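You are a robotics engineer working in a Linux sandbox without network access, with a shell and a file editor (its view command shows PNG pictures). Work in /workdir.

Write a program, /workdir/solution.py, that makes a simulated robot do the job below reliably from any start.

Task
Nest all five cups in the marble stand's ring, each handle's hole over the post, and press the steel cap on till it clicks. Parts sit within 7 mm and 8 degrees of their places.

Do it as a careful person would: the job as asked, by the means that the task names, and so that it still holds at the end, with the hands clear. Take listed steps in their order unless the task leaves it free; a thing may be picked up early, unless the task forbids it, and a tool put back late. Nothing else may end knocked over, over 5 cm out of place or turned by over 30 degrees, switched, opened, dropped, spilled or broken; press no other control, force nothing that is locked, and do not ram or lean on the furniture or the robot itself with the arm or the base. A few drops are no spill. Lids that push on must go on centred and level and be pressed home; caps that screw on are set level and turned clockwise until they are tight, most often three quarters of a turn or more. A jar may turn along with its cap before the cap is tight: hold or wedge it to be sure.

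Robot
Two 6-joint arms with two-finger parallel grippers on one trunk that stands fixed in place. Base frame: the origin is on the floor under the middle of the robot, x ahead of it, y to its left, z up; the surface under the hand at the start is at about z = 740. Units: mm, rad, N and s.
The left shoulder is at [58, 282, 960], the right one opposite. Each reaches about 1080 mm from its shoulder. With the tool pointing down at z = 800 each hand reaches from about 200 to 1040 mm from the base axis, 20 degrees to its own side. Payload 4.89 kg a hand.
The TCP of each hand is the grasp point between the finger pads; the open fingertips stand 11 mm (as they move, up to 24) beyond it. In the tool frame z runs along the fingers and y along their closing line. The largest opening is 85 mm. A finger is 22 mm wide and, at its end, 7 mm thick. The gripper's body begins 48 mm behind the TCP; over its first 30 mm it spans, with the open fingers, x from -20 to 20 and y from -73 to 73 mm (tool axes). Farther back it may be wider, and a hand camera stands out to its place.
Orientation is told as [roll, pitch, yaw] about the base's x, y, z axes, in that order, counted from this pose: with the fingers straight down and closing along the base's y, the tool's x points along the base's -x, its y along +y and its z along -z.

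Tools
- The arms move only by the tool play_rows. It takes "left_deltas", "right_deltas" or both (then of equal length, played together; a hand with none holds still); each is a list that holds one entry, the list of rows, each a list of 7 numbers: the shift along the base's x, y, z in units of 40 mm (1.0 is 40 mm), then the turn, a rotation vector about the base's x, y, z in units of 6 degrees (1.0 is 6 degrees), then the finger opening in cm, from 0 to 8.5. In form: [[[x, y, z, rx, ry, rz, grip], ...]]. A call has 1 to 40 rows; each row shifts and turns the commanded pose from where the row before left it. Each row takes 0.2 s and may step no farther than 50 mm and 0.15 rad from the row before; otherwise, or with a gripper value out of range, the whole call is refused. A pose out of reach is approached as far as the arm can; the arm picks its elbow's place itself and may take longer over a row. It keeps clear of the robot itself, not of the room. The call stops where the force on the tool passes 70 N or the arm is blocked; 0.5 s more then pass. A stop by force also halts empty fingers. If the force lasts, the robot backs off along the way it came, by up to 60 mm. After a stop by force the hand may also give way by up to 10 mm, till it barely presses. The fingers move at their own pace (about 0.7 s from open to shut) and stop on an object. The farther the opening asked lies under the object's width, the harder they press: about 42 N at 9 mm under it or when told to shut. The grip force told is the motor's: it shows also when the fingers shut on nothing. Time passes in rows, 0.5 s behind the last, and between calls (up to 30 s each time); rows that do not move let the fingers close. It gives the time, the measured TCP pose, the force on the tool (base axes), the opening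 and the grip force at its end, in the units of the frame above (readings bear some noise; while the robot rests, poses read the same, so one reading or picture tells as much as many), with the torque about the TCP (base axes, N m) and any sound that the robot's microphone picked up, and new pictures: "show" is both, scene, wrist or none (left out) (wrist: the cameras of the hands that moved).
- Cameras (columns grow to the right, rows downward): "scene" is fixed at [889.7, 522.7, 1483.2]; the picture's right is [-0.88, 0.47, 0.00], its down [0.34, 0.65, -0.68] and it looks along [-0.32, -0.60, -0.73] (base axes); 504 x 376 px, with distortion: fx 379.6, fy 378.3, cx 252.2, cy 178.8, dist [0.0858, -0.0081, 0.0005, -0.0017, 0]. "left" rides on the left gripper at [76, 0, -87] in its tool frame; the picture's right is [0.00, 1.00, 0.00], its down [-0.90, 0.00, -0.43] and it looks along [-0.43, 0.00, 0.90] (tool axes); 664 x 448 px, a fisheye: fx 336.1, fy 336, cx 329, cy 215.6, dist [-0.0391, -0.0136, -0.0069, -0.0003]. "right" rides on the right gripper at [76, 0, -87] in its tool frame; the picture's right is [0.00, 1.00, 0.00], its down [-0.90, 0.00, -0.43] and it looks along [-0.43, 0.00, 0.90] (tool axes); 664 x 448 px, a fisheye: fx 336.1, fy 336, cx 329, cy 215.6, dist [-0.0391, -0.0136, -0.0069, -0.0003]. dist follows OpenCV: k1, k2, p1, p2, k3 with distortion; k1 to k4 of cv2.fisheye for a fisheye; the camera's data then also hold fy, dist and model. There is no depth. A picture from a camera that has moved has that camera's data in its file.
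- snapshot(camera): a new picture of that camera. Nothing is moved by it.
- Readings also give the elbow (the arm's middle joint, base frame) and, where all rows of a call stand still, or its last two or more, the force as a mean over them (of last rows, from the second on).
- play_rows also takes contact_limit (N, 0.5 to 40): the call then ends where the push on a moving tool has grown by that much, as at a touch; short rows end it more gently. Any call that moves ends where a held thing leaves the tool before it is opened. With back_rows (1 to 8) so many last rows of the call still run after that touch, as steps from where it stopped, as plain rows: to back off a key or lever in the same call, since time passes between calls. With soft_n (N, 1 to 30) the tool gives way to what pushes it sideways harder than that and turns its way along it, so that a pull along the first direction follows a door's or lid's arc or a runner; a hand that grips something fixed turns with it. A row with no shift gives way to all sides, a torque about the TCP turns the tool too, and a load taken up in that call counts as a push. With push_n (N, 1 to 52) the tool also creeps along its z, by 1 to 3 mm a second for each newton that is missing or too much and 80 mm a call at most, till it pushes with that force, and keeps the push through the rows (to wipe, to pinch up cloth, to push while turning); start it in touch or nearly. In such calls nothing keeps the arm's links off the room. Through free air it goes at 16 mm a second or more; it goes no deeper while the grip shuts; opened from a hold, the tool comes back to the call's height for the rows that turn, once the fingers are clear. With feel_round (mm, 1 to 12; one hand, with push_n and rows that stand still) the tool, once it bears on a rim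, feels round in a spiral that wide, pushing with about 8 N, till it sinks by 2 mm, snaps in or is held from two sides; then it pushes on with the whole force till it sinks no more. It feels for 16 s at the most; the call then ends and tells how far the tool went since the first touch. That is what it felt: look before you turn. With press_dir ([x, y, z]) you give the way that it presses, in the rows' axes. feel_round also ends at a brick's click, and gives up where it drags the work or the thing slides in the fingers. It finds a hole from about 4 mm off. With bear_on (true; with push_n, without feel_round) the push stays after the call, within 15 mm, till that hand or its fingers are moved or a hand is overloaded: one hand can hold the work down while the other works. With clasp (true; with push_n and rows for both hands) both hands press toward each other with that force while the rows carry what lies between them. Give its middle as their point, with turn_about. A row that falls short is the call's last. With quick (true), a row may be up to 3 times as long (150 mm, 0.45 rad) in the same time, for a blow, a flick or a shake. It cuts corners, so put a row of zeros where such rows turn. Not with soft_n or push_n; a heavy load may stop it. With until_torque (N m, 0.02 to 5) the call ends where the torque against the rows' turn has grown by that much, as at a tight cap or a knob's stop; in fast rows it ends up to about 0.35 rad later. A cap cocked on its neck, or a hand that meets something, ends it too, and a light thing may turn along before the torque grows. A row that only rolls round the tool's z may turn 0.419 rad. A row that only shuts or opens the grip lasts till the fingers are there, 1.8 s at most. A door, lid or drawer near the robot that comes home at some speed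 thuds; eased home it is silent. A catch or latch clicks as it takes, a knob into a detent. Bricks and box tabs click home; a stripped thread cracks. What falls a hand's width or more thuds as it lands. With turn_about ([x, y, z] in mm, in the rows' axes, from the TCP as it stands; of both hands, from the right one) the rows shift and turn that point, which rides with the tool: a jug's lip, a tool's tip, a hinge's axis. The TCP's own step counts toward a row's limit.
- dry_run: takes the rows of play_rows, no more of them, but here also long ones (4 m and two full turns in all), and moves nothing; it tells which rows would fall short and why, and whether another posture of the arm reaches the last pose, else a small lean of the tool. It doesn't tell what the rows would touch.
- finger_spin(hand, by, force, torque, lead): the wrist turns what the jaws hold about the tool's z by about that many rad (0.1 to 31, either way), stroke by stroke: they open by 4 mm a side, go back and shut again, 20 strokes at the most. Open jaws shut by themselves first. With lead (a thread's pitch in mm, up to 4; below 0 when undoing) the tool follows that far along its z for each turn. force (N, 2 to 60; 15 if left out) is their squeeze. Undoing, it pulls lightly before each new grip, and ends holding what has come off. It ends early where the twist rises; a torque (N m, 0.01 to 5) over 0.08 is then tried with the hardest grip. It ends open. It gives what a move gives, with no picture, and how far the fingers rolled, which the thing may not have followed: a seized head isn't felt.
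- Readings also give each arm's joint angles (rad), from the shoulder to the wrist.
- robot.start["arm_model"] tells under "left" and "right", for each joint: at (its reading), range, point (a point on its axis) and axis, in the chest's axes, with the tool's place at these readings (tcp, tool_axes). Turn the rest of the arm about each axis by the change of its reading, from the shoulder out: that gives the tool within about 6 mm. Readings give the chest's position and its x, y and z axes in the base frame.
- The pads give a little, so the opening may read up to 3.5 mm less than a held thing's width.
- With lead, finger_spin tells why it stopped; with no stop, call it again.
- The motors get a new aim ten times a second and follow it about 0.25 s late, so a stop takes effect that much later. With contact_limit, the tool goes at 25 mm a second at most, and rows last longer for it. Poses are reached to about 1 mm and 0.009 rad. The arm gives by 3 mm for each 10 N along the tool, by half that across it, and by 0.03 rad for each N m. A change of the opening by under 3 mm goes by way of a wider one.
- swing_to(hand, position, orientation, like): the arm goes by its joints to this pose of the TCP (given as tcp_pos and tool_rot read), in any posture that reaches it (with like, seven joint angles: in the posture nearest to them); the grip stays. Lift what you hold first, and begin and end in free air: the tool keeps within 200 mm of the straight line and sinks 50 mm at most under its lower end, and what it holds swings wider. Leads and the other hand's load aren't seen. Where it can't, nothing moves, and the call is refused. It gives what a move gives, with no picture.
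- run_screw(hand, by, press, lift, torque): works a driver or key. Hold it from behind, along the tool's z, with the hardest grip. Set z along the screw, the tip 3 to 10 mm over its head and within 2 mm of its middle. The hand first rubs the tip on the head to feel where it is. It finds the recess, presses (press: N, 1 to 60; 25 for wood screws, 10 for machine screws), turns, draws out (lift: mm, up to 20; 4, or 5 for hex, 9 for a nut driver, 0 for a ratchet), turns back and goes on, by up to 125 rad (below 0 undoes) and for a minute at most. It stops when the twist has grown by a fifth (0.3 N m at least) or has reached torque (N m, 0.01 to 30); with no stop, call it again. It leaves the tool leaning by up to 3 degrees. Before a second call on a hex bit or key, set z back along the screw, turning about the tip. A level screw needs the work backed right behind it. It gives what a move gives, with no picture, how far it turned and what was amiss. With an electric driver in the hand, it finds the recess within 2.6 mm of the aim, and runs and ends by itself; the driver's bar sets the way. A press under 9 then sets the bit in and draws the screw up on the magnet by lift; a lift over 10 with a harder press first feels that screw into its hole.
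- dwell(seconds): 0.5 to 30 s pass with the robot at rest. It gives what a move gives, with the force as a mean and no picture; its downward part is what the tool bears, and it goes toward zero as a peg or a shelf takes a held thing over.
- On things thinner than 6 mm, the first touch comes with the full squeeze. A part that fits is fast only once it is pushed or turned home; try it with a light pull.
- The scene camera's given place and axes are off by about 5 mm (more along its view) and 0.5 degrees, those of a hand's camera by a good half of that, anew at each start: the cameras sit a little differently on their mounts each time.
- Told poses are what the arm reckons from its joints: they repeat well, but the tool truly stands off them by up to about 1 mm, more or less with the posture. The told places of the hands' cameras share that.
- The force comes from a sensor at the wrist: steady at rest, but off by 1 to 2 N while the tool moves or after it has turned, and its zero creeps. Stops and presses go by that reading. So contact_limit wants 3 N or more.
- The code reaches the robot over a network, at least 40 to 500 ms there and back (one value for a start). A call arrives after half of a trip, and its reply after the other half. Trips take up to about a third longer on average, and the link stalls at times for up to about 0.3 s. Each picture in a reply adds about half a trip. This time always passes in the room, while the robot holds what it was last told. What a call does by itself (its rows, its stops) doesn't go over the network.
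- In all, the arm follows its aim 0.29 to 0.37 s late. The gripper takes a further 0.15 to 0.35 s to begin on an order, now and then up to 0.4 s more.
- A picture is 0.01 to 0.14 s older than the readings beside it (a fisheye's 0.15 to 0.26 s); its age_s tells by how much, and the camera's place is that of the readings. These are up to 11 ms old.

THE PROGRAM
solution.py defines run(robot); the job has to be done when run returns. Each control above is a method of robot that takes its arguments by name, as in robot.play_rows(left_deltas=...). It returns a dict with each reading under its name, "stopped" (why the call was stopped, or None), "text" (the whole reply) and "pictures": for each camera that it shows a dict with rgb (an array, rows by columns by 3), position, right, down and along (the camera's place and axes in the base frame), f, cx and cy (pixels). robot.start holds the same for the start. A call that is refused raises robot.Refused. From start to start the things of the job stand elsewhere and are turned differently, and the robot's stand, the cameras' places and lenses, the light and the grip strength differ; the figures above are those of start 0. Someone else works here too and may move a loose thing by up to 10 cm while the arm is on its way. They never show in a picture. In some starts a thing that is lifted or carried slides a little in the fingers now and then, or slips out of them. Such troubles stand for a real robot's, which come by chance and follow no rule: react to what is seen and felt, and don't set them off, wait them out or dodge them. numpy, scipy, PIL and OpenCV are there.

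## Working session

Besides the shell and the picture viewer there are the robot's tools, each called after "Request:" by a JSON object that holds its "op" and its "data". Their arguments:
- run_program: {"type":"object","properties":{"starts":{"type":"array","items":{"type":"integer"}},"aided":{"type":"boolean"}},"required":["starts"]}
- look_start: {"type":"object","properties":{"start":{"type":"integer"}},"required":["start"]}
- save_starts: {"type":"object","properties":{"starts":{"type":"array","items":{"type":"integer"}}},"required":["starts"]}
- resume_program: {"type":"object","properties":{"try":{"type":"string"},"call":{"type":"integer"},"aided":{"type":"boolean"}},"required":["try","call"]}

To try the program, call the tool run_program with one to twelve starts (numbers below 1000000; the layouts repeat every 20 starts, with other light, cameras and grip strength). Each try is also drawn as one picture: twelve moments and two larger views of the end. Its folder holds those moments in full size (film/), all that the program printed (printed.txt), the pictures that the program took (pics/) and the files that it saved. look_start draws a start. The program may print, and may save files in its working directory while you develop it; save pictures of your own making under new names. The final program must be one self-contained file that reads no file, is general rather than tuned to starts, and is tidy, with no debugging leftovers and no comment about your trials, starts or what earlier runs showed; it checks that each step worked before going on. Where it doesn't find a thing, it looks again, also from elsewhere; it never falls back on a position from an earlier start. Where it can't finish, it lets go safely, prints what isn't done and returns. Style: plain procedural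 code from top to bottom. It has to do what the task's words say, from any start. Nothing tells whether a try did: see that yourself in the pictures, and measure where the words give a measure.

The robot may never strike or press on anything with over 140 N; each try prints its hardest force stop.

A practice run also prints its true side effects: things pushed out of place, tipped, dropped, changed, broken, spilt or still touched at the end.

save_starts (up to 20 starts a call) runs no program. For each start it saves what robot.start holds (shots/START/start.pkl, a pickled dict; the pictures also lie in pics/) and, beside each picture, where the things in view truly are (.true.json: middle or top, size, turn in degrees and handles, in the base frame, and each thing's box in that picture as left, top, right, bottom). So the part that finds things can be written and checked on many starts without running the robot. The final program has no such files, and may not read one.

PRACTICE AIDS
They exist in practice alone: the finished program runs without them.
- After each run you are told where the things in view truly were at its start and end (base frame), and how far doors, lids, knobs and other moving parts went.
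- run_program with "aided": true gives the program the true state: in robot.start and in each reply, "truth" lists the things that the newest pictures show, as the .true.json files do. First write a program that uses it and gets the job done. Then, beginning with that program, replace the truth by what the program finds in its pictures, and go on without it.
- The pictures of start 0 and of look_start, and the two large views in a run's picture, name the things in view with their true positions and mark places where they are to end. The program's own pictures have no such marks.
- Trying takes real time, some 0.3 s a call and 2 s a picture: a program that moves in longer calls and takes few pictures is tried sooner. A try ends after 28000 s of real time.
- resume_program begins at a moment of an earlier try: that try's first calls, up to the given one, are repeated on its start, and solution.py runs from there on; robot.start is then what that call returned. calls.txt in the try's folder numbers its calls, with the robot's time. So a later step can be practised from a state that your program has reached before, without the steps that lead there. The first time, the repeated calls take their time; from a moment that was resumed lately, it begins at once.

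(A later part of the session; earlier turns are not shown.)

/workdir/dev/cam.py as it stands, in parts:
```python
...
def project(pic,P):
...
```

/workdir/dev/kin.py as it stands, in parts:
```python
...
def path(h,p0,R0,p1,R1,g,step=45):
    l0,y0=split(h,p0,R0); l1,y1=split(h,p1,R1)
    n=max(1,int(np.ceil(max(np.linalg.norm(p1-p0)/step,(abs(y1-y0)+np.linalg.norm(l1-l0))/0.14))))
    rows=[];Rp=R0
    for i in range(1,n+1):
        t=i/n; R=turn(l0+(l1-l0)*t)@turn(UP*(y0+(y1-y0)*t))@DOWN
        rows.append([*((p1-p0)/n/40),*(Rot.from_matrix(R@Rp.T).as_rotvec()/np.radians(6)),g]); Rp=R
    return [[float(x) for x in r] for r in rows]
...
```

View /workdir/pics/a.png

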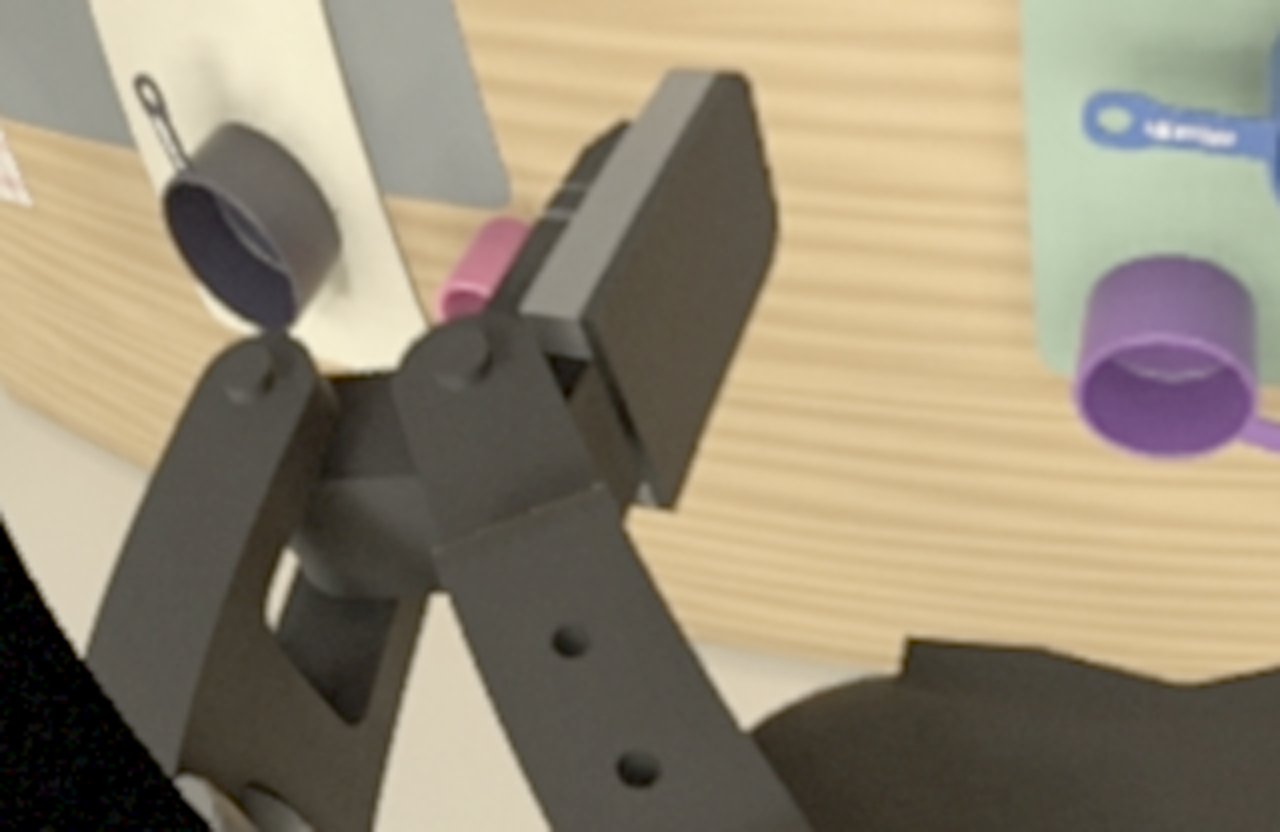

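```bash
mkdir -p /workdir/src; cd /workdir; cat > src/a_base.py <<'E'
"""Nest five measuring cups on the marble stand and press the steel cap onto its post."""
import cv2
import numpy as np
from scipy.spatial.transform import Rotation

# Lengths are in mm and angles in rad. A pose is a 4x4 matrix.
TABLE = 740.0
X, Y, Z = np.eye(3)
SIDE = {"left": 1, "right": -1}

# A cup's frame is in the middle of its rim, with x along the handle and z out of the cup.
CUPS = {"black": 45.5, "blue": 40.0, "purple": 33.0, "pink": 24.5, "white": 18.0}  # outer radii
CUP_HEIGHT, WALL, HANDLE_THICK, HANDLE_WIDE, HOLE_X, EYE_R, HOLE_R = 46.0, 3.0, 3.0, 14.0, 86.0, 10.0, 5.0
# The stand's frame is in the middle of its ring, on top of the slab, with x toward the post.
SLAB_THICK, POST_TOP, POST_R = 18.0, 77.0, 3.5
# The cap's frame is in the middle of its top, with z out of the top.
CAP_HEIGHT, HEAD_HEIGHT, HEAD_R, NECK_R = 24.0, 10.0, 12.0, 8.5


# ---------------------------------------------------------------- geometry

def pose(place=(0, 0, 0), turn=(0, 0, 0)):
    """The pose at a place, turned by a rotation vector."""
    T = np.eye(4)
    T[:3, :3] = Rotation.from_rotvec(turn).as_matrix()
    T[:3, 3] = place
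    return T


def rotvec(T):
    return Rotation.from_matrix(T[:3, :3]).as_rotvec()


def carry(T, points):
    """Points of a frame, as seen from the frame that its pose is given in."""
    return np.asarray(points, float) @ T[:3, :3].T + T[:3, 3]


def unit(v):
    return v / (np.linalg.norm(v, axis=-1, keepdims=True) + 1e-9)


def wrap(angle):
    return (angle + np.pi) % (2 * np.pi) - np.pi


def heading(T):
    return np.arctan2(T[1, 0], T[0, 0])


def tilt(T):
    return np.arccos(np.clip(T[2, 2], -1, 1))


inv, norm = np.linalg.inv, np.linalg.norm
E
cat > dev/core.py <<'E'
import sys,pickle,glob,json
exec(open('/workdir/src/a_base.py').read())
np.set_printoptions(suppress=True,precision=2,linewidth=170)
DOWN=pose(turn=np.pi*Y)
def cam_pose(pic):
    T=np.eye(4); T[:3,:3]=Rotation.from_matrix(np.array([pic['right'],pic['down'],pic['along']]).T).as_matrix(); T[:3,3]=pic['position']; return T
MOUNT=cam_pose(dict(right=[0,1,0],down=[-.9028,0,-.43],along=[-.43,0,.9028],position=[76.2,0,-86.7]))
def lens(pic,q):
    r=np.hypot(q[...,0],q[...,1])+1e-6; t=np.arctan2(r,q[...,2]); k=pic['dist']; t2=t*t
    d=t*(1+t2*(k[0]+t2*(k[1]+t2*(k[2]+t2*k[3]))))/r
    return np.stack([q[...,0]*d*pic['f']+pic['cx'],q[...,1]*d*pic['fy']+pic['cy']],-1)
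def sample(im,uv):
    uv=uv.astype(np.float32); s=uv.shape[:-1]; uv=uv.reshape(-1,s[-1],2)
    return cv2.remap(im,uv,None,cv2.INTER_CUBIC).reshape(s+im.shape[2:])
def slopes(pic):
    rgb=cv2.GaussianBlur(pic['rgb'].astype(np.float32),(0,0),0.6)
    return cv2.Scharr(rgb,-1,1,0)/32,cv2.Scharr(rgb,-1,0,1)/32,cv2.GaussianBlur(rgb.mean(2),(0,0),3)
def steps(sl,uv,n,reach):
    d=np.arange(-reach,reach+.1,.5); at=uv[:,None]+d[:,None]*n[:,None]
    gx,gy=sample(sl[0],at),sample(sl[1],at); nx,ny=n[:,None,0:1],n[:,None,1:2]
    a=((gx*nx+gy*ny)**2).sum(-1); b=((gx*ny-gy*nx)**2).sum(-1)
    floor=(1.5+0.04*sample(sl[2],at))**2
    l,m,r=a[:,:-2],a[:,1:-1],a[:,2:]
    peak=(m>l)&(m>=r)
    off=d[1:-1]+peak*0.25*(l-r)/np.minimum(l-2*m+r,-1e-6)
    return off,peak*(a/(a+6*b+floor))[:,1:-1]
E
cat > dev/t8.py <<'E'
# fit the open gripper's outline with zero-mean mounts
exec(open('dev/core.py').read())
from scipy.optimize import least_squares
pics=[]
for s in range(40):
    d=pickle.load(open(f'shots/{s}/start.pkl','rb')); pics+=[d['pictures'][h] for h in SIDE]
ref=pickle.load(open('runs/007_start46/log.pkl','rb'))[4]['pic']
px=lambda u,v:np.array([u/4+20-.375,v/4+240-.375])
C=np.array([[11,-42.6,11],[-11,-42.6,11],[-11,-42.6,-26.5],[11,-42.6,-26.5]]); U=np.array([px(742,70),px(780,235),px(675,510),px(600,320)])
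f=lambda t:(lens(ref,carry(inv(pose(t)@MOUNT),C[:3]))-U[:3]).ravel()
t=least_squares(f,np.zeros(3)); print(t.x,t.fun); M=pose(t.x)@MOUNT
def back(u,ax,val): return np.insert(least_squares(lambda a:lens(ref,carry(inv(M),np.insert(a,ax,val)))-u,[0,-30] if ax!=2 else [0,0]).x,ax,val)
S=[[(770,255),(682,490),0,-11],[(750,95),(773,205),1,-42.6],[(675,71),(730,71),0,11],[(636,535),(742,717),0,19.5],[(455,620),(530,790),0,19.5],[(195,398),(105,610),0,13.5],[(925,640),(1030,649),0,30],[(1055,653),(1165,683),0,30]]
seg=np.array([[back(px(*a),ax,v),back(px(*b),ax,v)] for a,b,ax,v in S]); print(seg.reshape(-1,6))
t=np.linspace(0,1,10)
def pts(seg):
    P=seg[:,:1]+t[:,None]*(seg[:,1:]-seg[:,:1]); T=np.broadcast_to(unit(seg[:,1:]-seg[:,:1]),P.shape)
    m=np.array([1,-1,1]); return np.vstack([P,P*m]).reshape(-1,3),np.vstack([T,T*m]).reshape(-1,3)
SIG=np.array([2,2,2,.004,.004,.004])
def mount(x): return pose(x[:3])@MOUNT@pose(turn=x[3:])
def fitm(pic,sl,seg,x,sigmas):
    P,T=pts(seg)
    for sg in sigmas:
        pr=lambda x,P:lens(pic,carry(inv(mount(x)),P))
        uv=pr(x,P); n=unit(pr(x,P+T)-uv)[:,::-1]*[1,-1]
        J=np.stack([((pr(x+e*SIG*.01,P)-uv)*n).sum(1)*100 for e in np.eye(6)],1)
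        off,st=steps(sl,uv,n,max(3,round(3*sg)))
        dx=np.zeros(6)
        for _ in range(3):
            w=st*np.exp(-.5*((off-(J@dx)[:,None])/sg)**2); W=w.sum(1); tg=(w*off).sum(1)/(W+1e-9); c=W/(W+.2)/sg**2
            dx=np.linalg.solve((J.T*c)@J+np.eye(6),(J.T*c)@tg-x/SIG)
        x=x+dx*SIG
    return x,tg-J@dx,W,n,uv
sls=[slopes(p) for p in pics]
Xs=np.zeros((len(pics),6))
for it in range(6):
    out=[fitm(p,sl,seg,x,[8,6,4,3,2,1,.7] if it<2 else [2,1,.7,.7]) for p,sl,x in zip(pics,sls,Xs)]
    Xs=np.array([o[0] for o in out]); print('mean',Xs.mean(0)*[1,1,1,57,57,57],'std',Xs.std(0)*[1,1,1,57,57,57],'score',np.mean([o[2].mean() for o in out]),np.min([o[2].mean() for o in out]),'rms',np.sqrt(np.mean([np.average(o[1]**2,weights=o[2]) for o in out])))
    Xs-=Xs.mean(0)
    def res(v):
        s2=seg.copy()
        for i,s in enumerate(S): s2[i][:,[a for a in range(3) if a!=s[2]]]+=v.reshape(-1,2,2)[i]
        P,_=pts(s2)
        return np.concatenate([(((lens(p,carry(inv(mount(x)),P))-o[4])*o[3]).sum(1)-o[1])*np.sqrt(o[2]) for p,x,o in zip(pics,Xs,out)]+[v*1.0]),s2
    out=[(o[0],o[1],o[2],o[3],lens(p,carry(inv(mount(o[0])),pts(seg)[0]))) for o,p in zip(out,pics)]
    seg=res(least_squares(lambda v:res(v)[0],np.zeros(len(S)*4)).x)[1]
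print(seg.reshape(-1,6)); print(np.mean([o[2] for o in out],0).reshape(2,-1,10).mean(2)); print(np.mean([o[1] for o in out],0).reshape(2,-1,10).mean(2))
print(Xs[::2].mean(0)*[1,1,1,57,57,57]); print(Xs[:12]*[1,1,1,57,57,57])
np.save('dev/seg.npy',seg)
E
python dev/t8.py
```

```text
[ 1.49  5.4  -5.92] [-0.5  -0.97  0.23  1.66  0.27 -0.56]
[[-11.   -43.2    8.7  -11.   -42.67 -24.37]
 [  7.07 -42.6   11.89  -6.27 -42.6   11.3 ]
 [ 11.   -49.22   9.66  11.   -43.36  10.07]
 [ 19.5  -27.91 -51.72  19.5  -18.74 -62.57]
 [ 19.5  -36.97 -60.63  19.5  -28.82 -70.14]
 [ 13.5  -74.11 -45.5   13.5  -71.1  -68.79]
 [ 30.    -7.43 -62.75  30.    -3.02 -62.78]
 [ 30.    -1.98 -62.91  30.     2.53 -64.23]]
mean [ 1.63  0.3  -2.2   0.03 -0.    0.01] std [2.45 1.47 2.13 0.45 0.41 0.37] score 0.34177595333090405 0.10746326038856129 rms 0.44700625059517657
mean [-0.09  0.31 -1.06  0.29  0.01  0.07] std [2.51 1.4  2.94 0.36 0.51 0.34] score 0.3796431059972242 0.19822769026149073 rms 0.45524720103439825
mean [-0.1   0.23 -0.06  0.1   0.01  0.01] std [2.52 1.4  2.95 0.35 0.57 0.34] score 0.42153828869470855 0.2842940817848388 rms 0.4313773781381428
mean [-0.    0.16 -0.    0.03  0.04 -0.01] std [2.49 1.35 2.92 0.32 0.56 0.36] score 0.43234845036770786 0.3024557111929348 rms 0.4272538111457666
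mean [ 0.01  0.14 -0.03  0.02  0.03 -0.03] std [2.45 1.32 2.91 0.3  0.56 0.41] score 0.4233028550233082 0.27876342596176523 rms 0.4381531228262326
mean [-0.02  0.25  0.02  0.01 -0.02 -0.03] std [2.41 1.31 2.87 0.35 0.53 0.44] score 0.41973255224512007 0.27373877371180877 rms 0.4379098586852112
[[-11.   -42.2   12.21 -11.   -42.33 -20.16]
 [  5.43 -42.6   14.    -8.24 -42.6   13.86]
 [ 11.   -48.6    9.03  11.   -42.82   8.98]
 [ 19.5  -29.92 -46.91  19.5  -21.02 -57.35]
 [ 19.5  -42.5  -50.9   19.5  -36.41 -58.27]
 [ 13.5  -71.49 -47.38  13.5  -68.62 -69.89]
 [ 30.    -6.9  -60.57  30.    -2.59 -60.55]
 [ 30.    -9.89 -58.98  30.    -4.24 -60.33]]
[[0.37 0.25 0.66 0.21 0.38 0.65 0.24 0.43]
 [0.56 0.47 0.53 0.24 0.38 0.65 0.25 0.46]]
[[-0.21  0.02 -0.06  0.09 -0.1   0.11  0.05 -0.01]
 [ 0.22  0.16  0.01 -0.08  0.06 -0.19  0.01  0.04]]
[ 0.23  0.11 -0.25 -0.02  0.09  0.02]
[[-3.05  0.27  0.9   0.07  1.19  0.28]
 [-1.32 -0.05  3.27  0.58  0.53  0.64]
 [ 0.79 -0.76  2.01 -0.62  0.16  0.38]
 [-0.26  1.42 -2.9   0.1   0.08 -0.16]
 [-1.06 -1.39 -2.03 -0.11 -0.09  0.01]
 [ 1.4  -0.    1.15 -0.39 -0.25  0.02]
 [-2.13  0.51 -1.1  -0.07 -0.48 -0.25]
 [-1.04 -0.53  3.52  0.06  0.13  0.28]
 [-2.31  0.27  1.74 -0.41  0.23  0.33]
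 [ 0.78  0.27  0.51  0.41  0.84  0.44]
 [ 2.56  0.47 -0.69  0.13 -0.38 -0.47]
 [-2.61 -0.01 -1.26  0.1   0.03 -0.18]]
```

```bash
cd /workdir; python - <<'E'
import pickle,cv2,numpy as np
L=pickle.load(open('/workdir/runs/007_start46/log.pkl','rb'))
im=L[4]['pic']['rgb'][240:,344:664,::-1]
cv2.imwrite('/workdir/pics/a.png',cv2.resize((255*(im/255.)**.55).astype('uint8'),None,fx=4,fy=4,interpolation=cv2.INTER_CUBIC))
print({k:v for k,v in L[4]['pic'].items() if k!='rgb'})
E
```

```text
{'position': array([ 343. ,  219.2, 1117.4]), 'right': array([-1.4e-03,  1.0e+00, -9.0e-04]), 'down': array([0.9022, 0.0017, 0.4312]), 'along': array([ 4.312e-01, -2.000e-04, -9.022e-01]), 'f': 336.1, 'cx': 329.0, 'cy': 215.6, 'fy': 336.0, 'dist': array([-0.0391, -0.0136, -0.0069, -0.0003]), 'model': 'fisheye', 'age_s': 0.236}
```

View /workdir/pics/a.png

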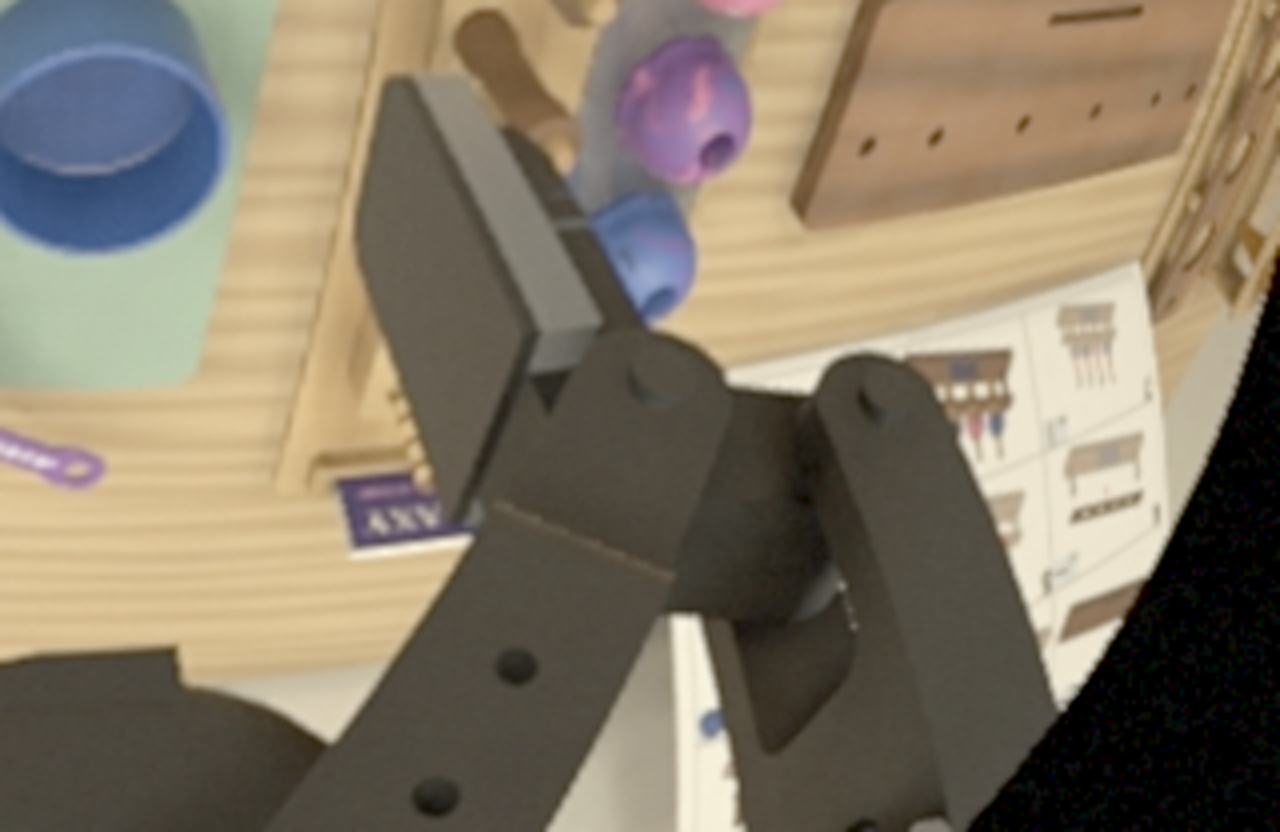

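```bash
cd /workdir; python - <<'E'
s=open('dev/t8.py').read()
a=s.index("C=np.array([[11"); b=s.index("def back")
s=s[:a]+'''pr=lambda u,v:np.array([u/4+344-.375,v/4+240-.375])
C=np.array([[-11,-42.6,10],[-11,-42.6,-26.5],[11,-49.6,10],[11,-42.6,10],[19.5,-30,-55],[19.5,-25,-62],[30,-10,-62]])
U=np.array([px(780,235),px(675,510),px(668,72),px(742,72),px(570,640),px(637,769),px(906,639),pr(357,235),pr(452,518),pr(463,76),pr(392,76),pr(517,667),pr(436,797),pr(177,648)])
def f(v):
    D=v[6:].reshape(-1,3); P=C+D
    return np.r_[(lens(ref,carry(inv(pose(v[:3])@MOUNT@pose(turn=v[3:6]/57)),np.vstack([P,P*[1,-1,1]])))-U).ravel()*2,v[:6]/[2,2,2,.3,.3,.3],(D/np.array([[.3,.3,1]]*4+[[1,9,9]]*3)).ravel()]
t=least_squares(f,np.zeros(27)); print(t.x[:6],C+t.x[6:].reshape(-1,3),t.fun[:28]); M=pose(t.x[:3])@MOUNT@pose(turn=t.x[3:6]/57)
'''+s[b:]
s+='''
ims=[]
for i in (0,1,6,9):
    p=pics[i]; im=cv2.resize((255*(p['rgb'][230:,:,::-1]/255.)**.55).astype('uint8'),None,fx=2,fy=2,interpolation=cv2.INTER_CUBIC)
    for u in lens(p,carry(inv(mount(Xs[i])),pts(seg)[0])): cv2.circle(im,(int((u[0]+.5)*2),int((u[1]-230+.5)*2)),1,(0,0,255),-1)
    ims.append(im)
cv2.imwrite('pics/a.png',np.vstack(ims[:3]))
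'''
open('dev/t8.py','w').write(s)
E
python dev/t8.py
```

```text
[-2.88  2.11 -0.52 -0.07  0.04 -0.24] [[-10.5  -43.27  11.53]
 [-10.71 -43.   -25.07]
 [ 10.65 -49.41   8.35]
 [ 10.64 -42.32   8.84]
 [ 20.95 -28.77 -58.1 ]
 [ 21.55 -23.06 -64.71]
 [ 26.35 -11.42 -57.95]] [ 0.32 -0.98  0.03 -0.53  0.74 -0.93 -0.62 -0.72  1.75  1.33  2.22  1.18 -3.4  -0.65 -1.23  2.04 -0.71  1.08  1.1   0.18 -0.02 -0.01  1.7  -1.2   2.15 -1.03 -3.32  0.41]
[[-11.   -43.68   8.6  -11.   -43.17 -22.69]
 [  7.   -42.6   10.34  -5.57 -42.6    9.89]
 [ 11.   -48.52   7.72  11.   -43.08   8.13]
 [ 19.5  -28.41 -49.62  19.5  -19.97 -59.58]
 [ 19.5  -36.74 -57.85  19.5  -29.25 -66.59]
 [ 13.5  -71.35 -43.72  13.5  -68.58 -65.29]
 [ 30.    -9.37 -60.21  30.    -5.38 -60.23]
 [ 30.    -4.43 -60.34  30.    -0.35 -61.52]]
mean [-0.36  0.38 -0.72  0.29 -0.12  0.01] std [2.29 1.   2.28 0.47 0.28 0.21] score 0.5684697791391619 0.15601835458508978 rms 0.46046293106695735
mean [ 0.    0.29 -0.02  0.06 -0.02 -0.  ] std [2.42 1.04 2.41 0.54 0.25 0.18] score 0.6235324712907936 0.26332157976128406 rms 0.4517828583398102
mean [ 0.07  0.17  0.04 -0.02  0.07 -0.01] std [2.43 1.11 2.44 0.54 0.27 0.18] score 0.6284421511176997 0.3153809726266086 rms 0.45205947860474166
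mean [ 0.06  0.05  0.1  -0.04  0.15 -0.  ] std [2.43 1.08 2.53 0.51 0.24 0.18] score 0.6271658550675164 0.30323359986910725 rms 0.4214770555135315
mean [-0.03  0.02  0.01  0.01  0.17 -0.  ] std [2.43 1.11 2.54 0.5  0.22 0.17] score 0.6568398023659513 0.28295023855701346 rms 0.3719521191480768
mean [-0.06  0.01 -0.04  0.04  0.17 -0.01] std [2.49 1.14 2.51 0.55 0.2  0.17] score 0.6606616269287633 0.2771734325000724 rms 0.35096533631317167
[[-11.   -42.71   7.08 -11.   -42.64 -25.31]
 [  4.45 -42.6   11.53  -8.19 -42.6   11.36]
 [ 11.   -48.35   8.15  11.   -42.84   8.03]
 [ 19.5  -29.69 -48.31  19.5  -21.19 -58.25]
 [ 19.5  -37.48 -56.63  19.5  -29.32 -66.18]
 [ 13.5  -70.14 -55.66  13.5  -67.53 -76.73]
 [ 30.   -10.4  -59.57  30.    -6.37 -59.61]
 [ 30.    -7.45 -59.55  30.    -7.75 -59.07]]
[[0.88 0.84 0.83 0.75 0.75 0.52 0.75 0.07]
 [0.84 0.77 0.75 0.75 0.77 0.49 0.76 0.07]]
[[ 0.    0.05  0.02 -0.01  0.03 -0.01  0.1   0.57]
 [-0.11 -0.16  0.01  0.02  0.09  0.06 -0.04 -0.4 ]]
[ 0.28  0.09 -0.07  0.02  0.04 -0.04]
[[-3.13  1.62  1.51 -0.11 -0.   -0.03]
 [-1.91 -0.15 -0.48  0.4  -0.29 -0.05]
 [ 0.09 -0.8   0.19 -0.07  0.21  0.41]
 [ 0.79  2.2  -2.33 -0.73 -0.04 -0.06]
 [-0.29 -0.81 -1.67 -0.78 -0.14  0.01]
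 [ 0.81 -0.28 -0.45  0.02 -0.02  0.04]
 [-1.7  -0.04 -0.44 -0.64  0.   -0.29]
 [-0.22 -1.63  2.87  0.72  0.4  -0.08]
 [-2.56  0.52  1.8   0.06  0.    0.2 ]
 [ 0.08  0.68  1.16  0.55 -0.07 -0.14]
 [ 1.91  0.35 -0.15  0.37  0.22 -0.03]
 [-1.49  0.72 -0.7  -0.77 -0.07 -0.01]]
```

View /workdir/pics/a.png

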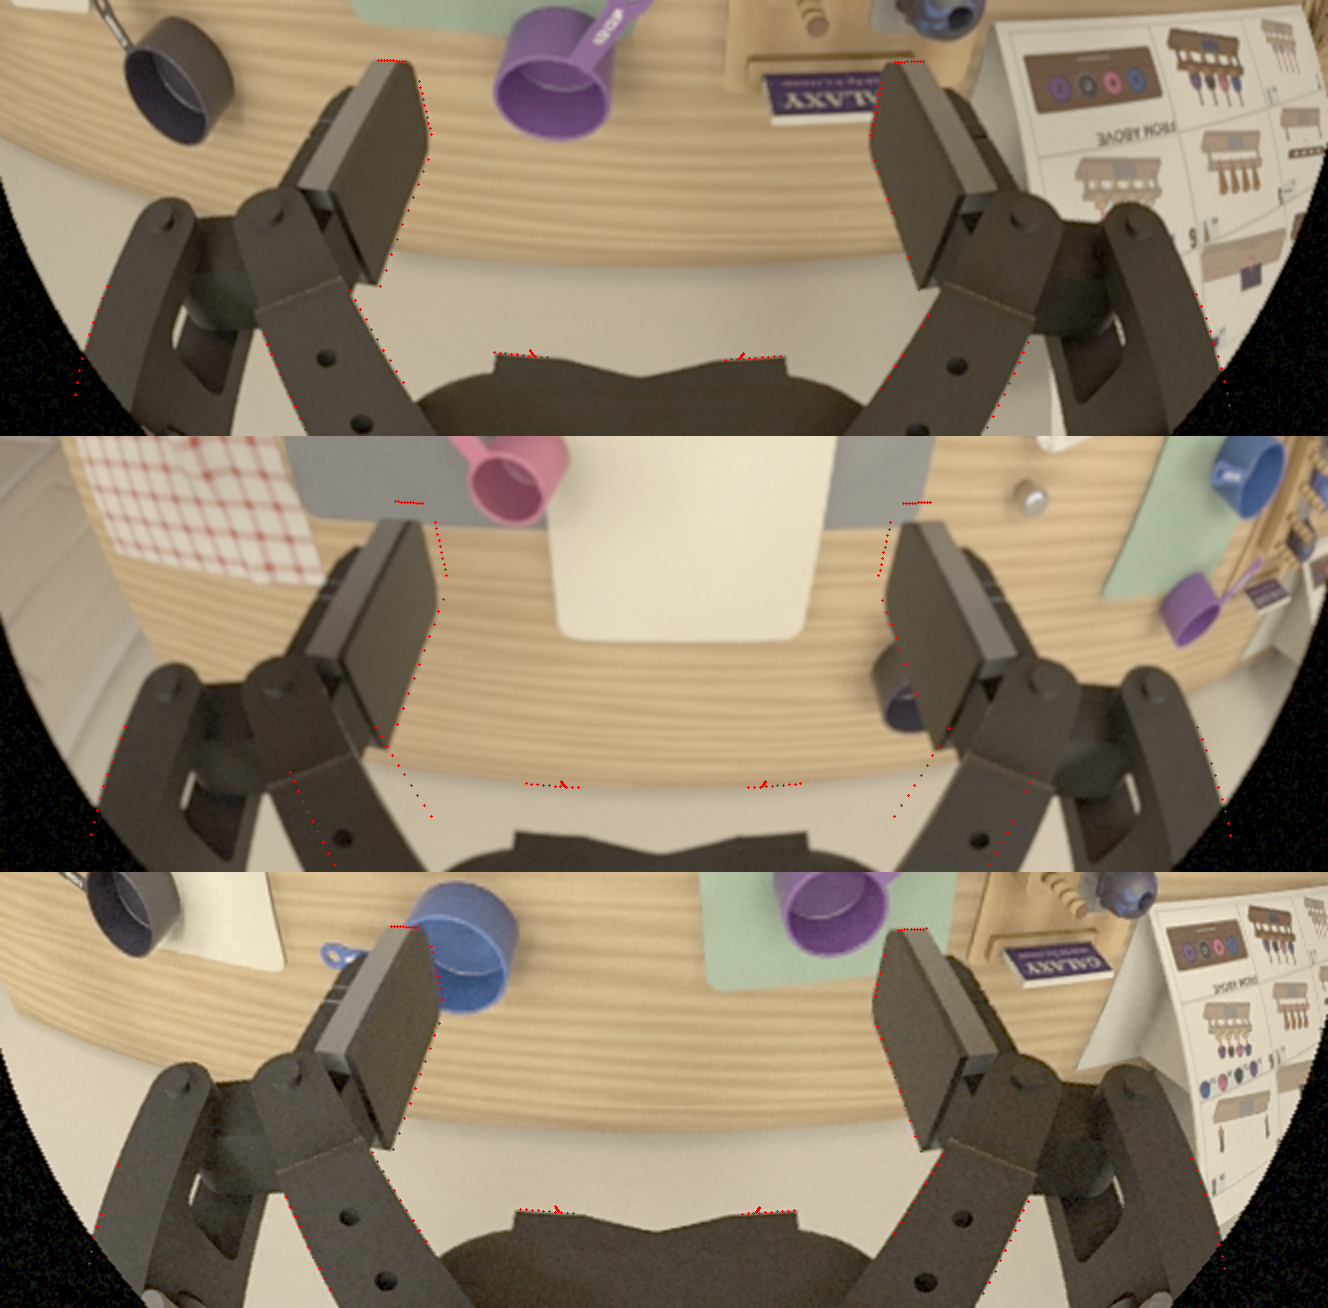

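```bash
cd /workdir; python - <<'E'
import pickle,cv2,numpy as np,sys
sys.path.insert(0,'dev')
from cam import *
L=pickle.load(open('runs/004_start4/log.pkl','rb'))
def crop(i,nm,s,z=None):
    l=L[i]; t=[t for t in l['truth'] if t['name'].startswith(nm)][0]
    u=project(l['pic'],t['centre']); im=cv2.getRectSubPix(l['pic']['rgb'],(s,s),tuple(map(float,u)))
    return cv2.resize(im[:,:,::-1],(440,440),interpolation=cv2.INTER_CUBIC)
rows=[np.hstack([crop(i,'marble',330) for i in (1,2,3)]),np.hstack([crop(i,'steel',90) for i in (31,32,33)]),np.hstack([crop(i,'white n',220) for i in (21,22,23)])]
cv2.imwrite('pics/a.png',np.vstack(rows))
E
```

```text
(no output)
```

View /workdir/pics/a.png

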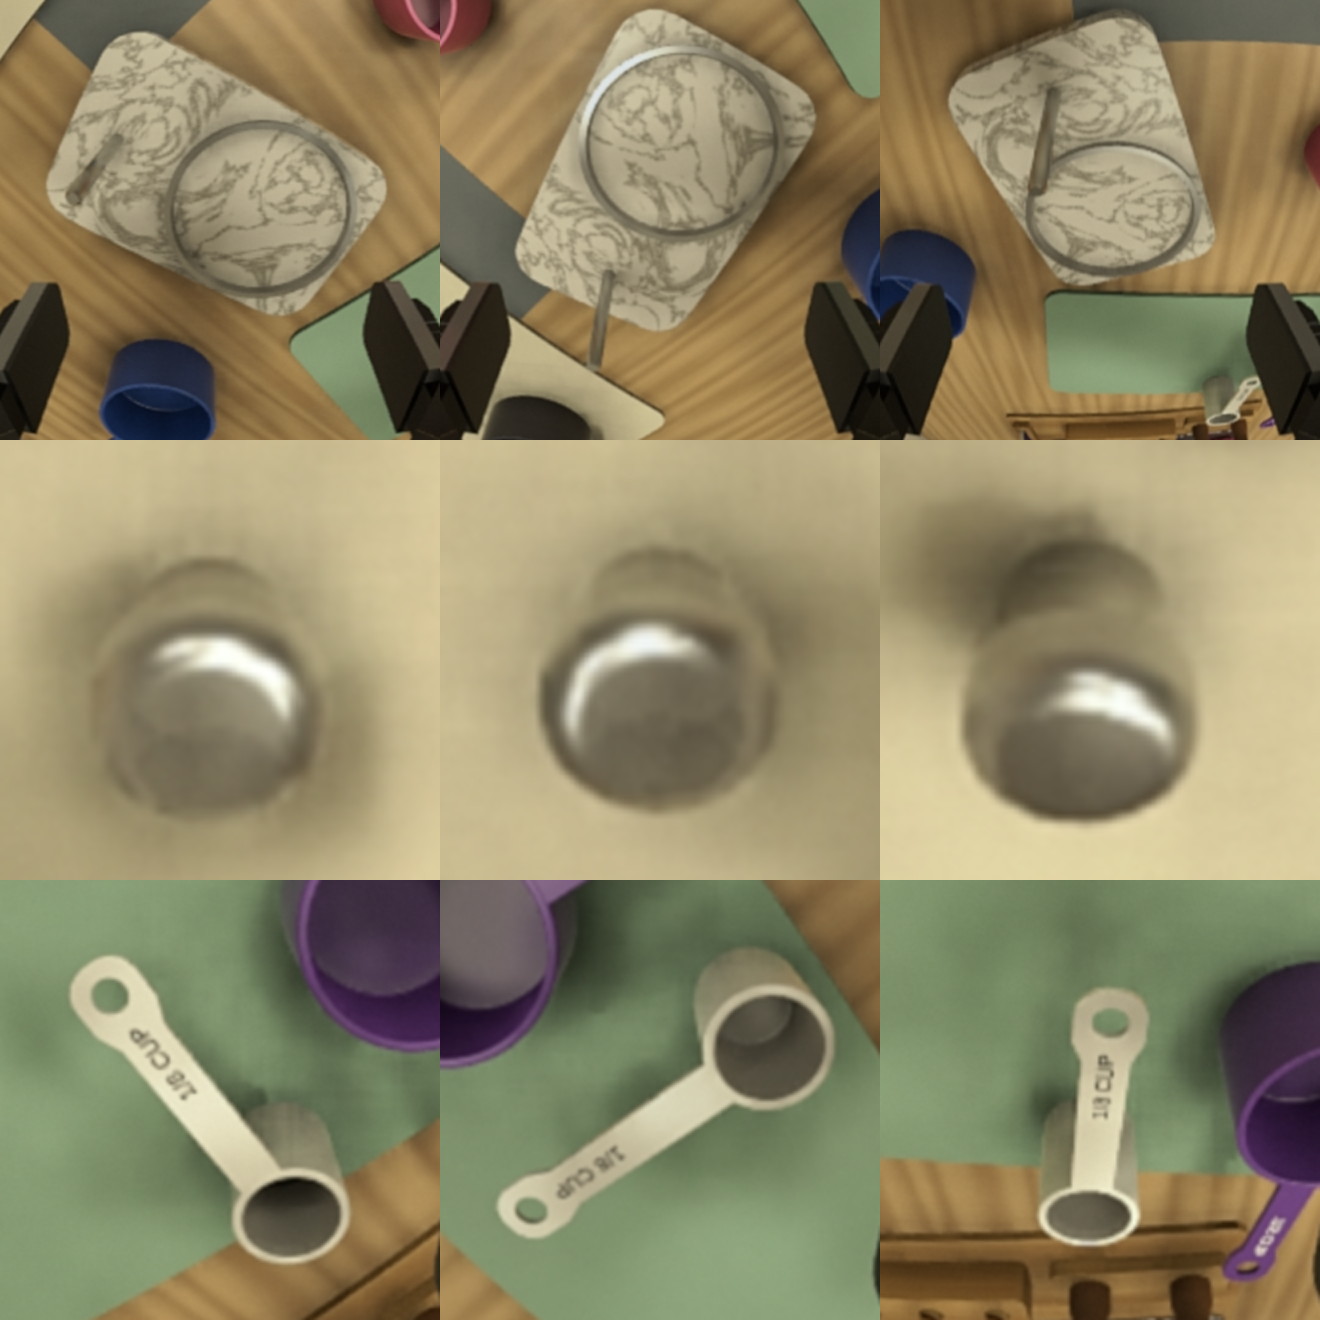

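```bash
cd /workdir; python - <<'E'
import pickle,cv2,numpy as np,sys,glob
sys.path.insert(0,'dev')
from cam import *
rows=[]
for f in sorted(glob.glob('runs/007*/log.pkl')):
    L=pickle.load(open(f,'rb'))
    c=[t for l in L for t in l['truth'] if t['name'].startswith('steel')][0]['centre']
    ims=[]
    for l in L[:6]+[l for l in L if l['name']=='steel']:
        u=project(l['pic'],c); s=int(60*336/np.linalg.norm(l['pic']['position']-c))
        ims.append(cv2.resize(cv2.getRectSubPix(l['pic']['rgb'],(s,s),tuple(map(float,u)))[:,:,::-1],(95,95),interpolation=cv2.INTER_CUBIC))
    rows.append(np.hstack(ims))
cv2.imwrite('pics/a.png',np.hstack([np.vstack(rows[:6]),np.vstack(rows[6:])]))
L=pickle.load(open('runs/005_start4/log.pkl','rb'))
cv2.imwrite('pics/b.png',np.vstack([np.hstack([cv2.resize(L[i]['pic']['rgb'][140:360,220:440,::-1],(440,440),interpolation=cv2.INTER_CUBIC) for i in r]) for r in ((36,37,38),(39,40,34))]))
E
```

```text
(no output)
```

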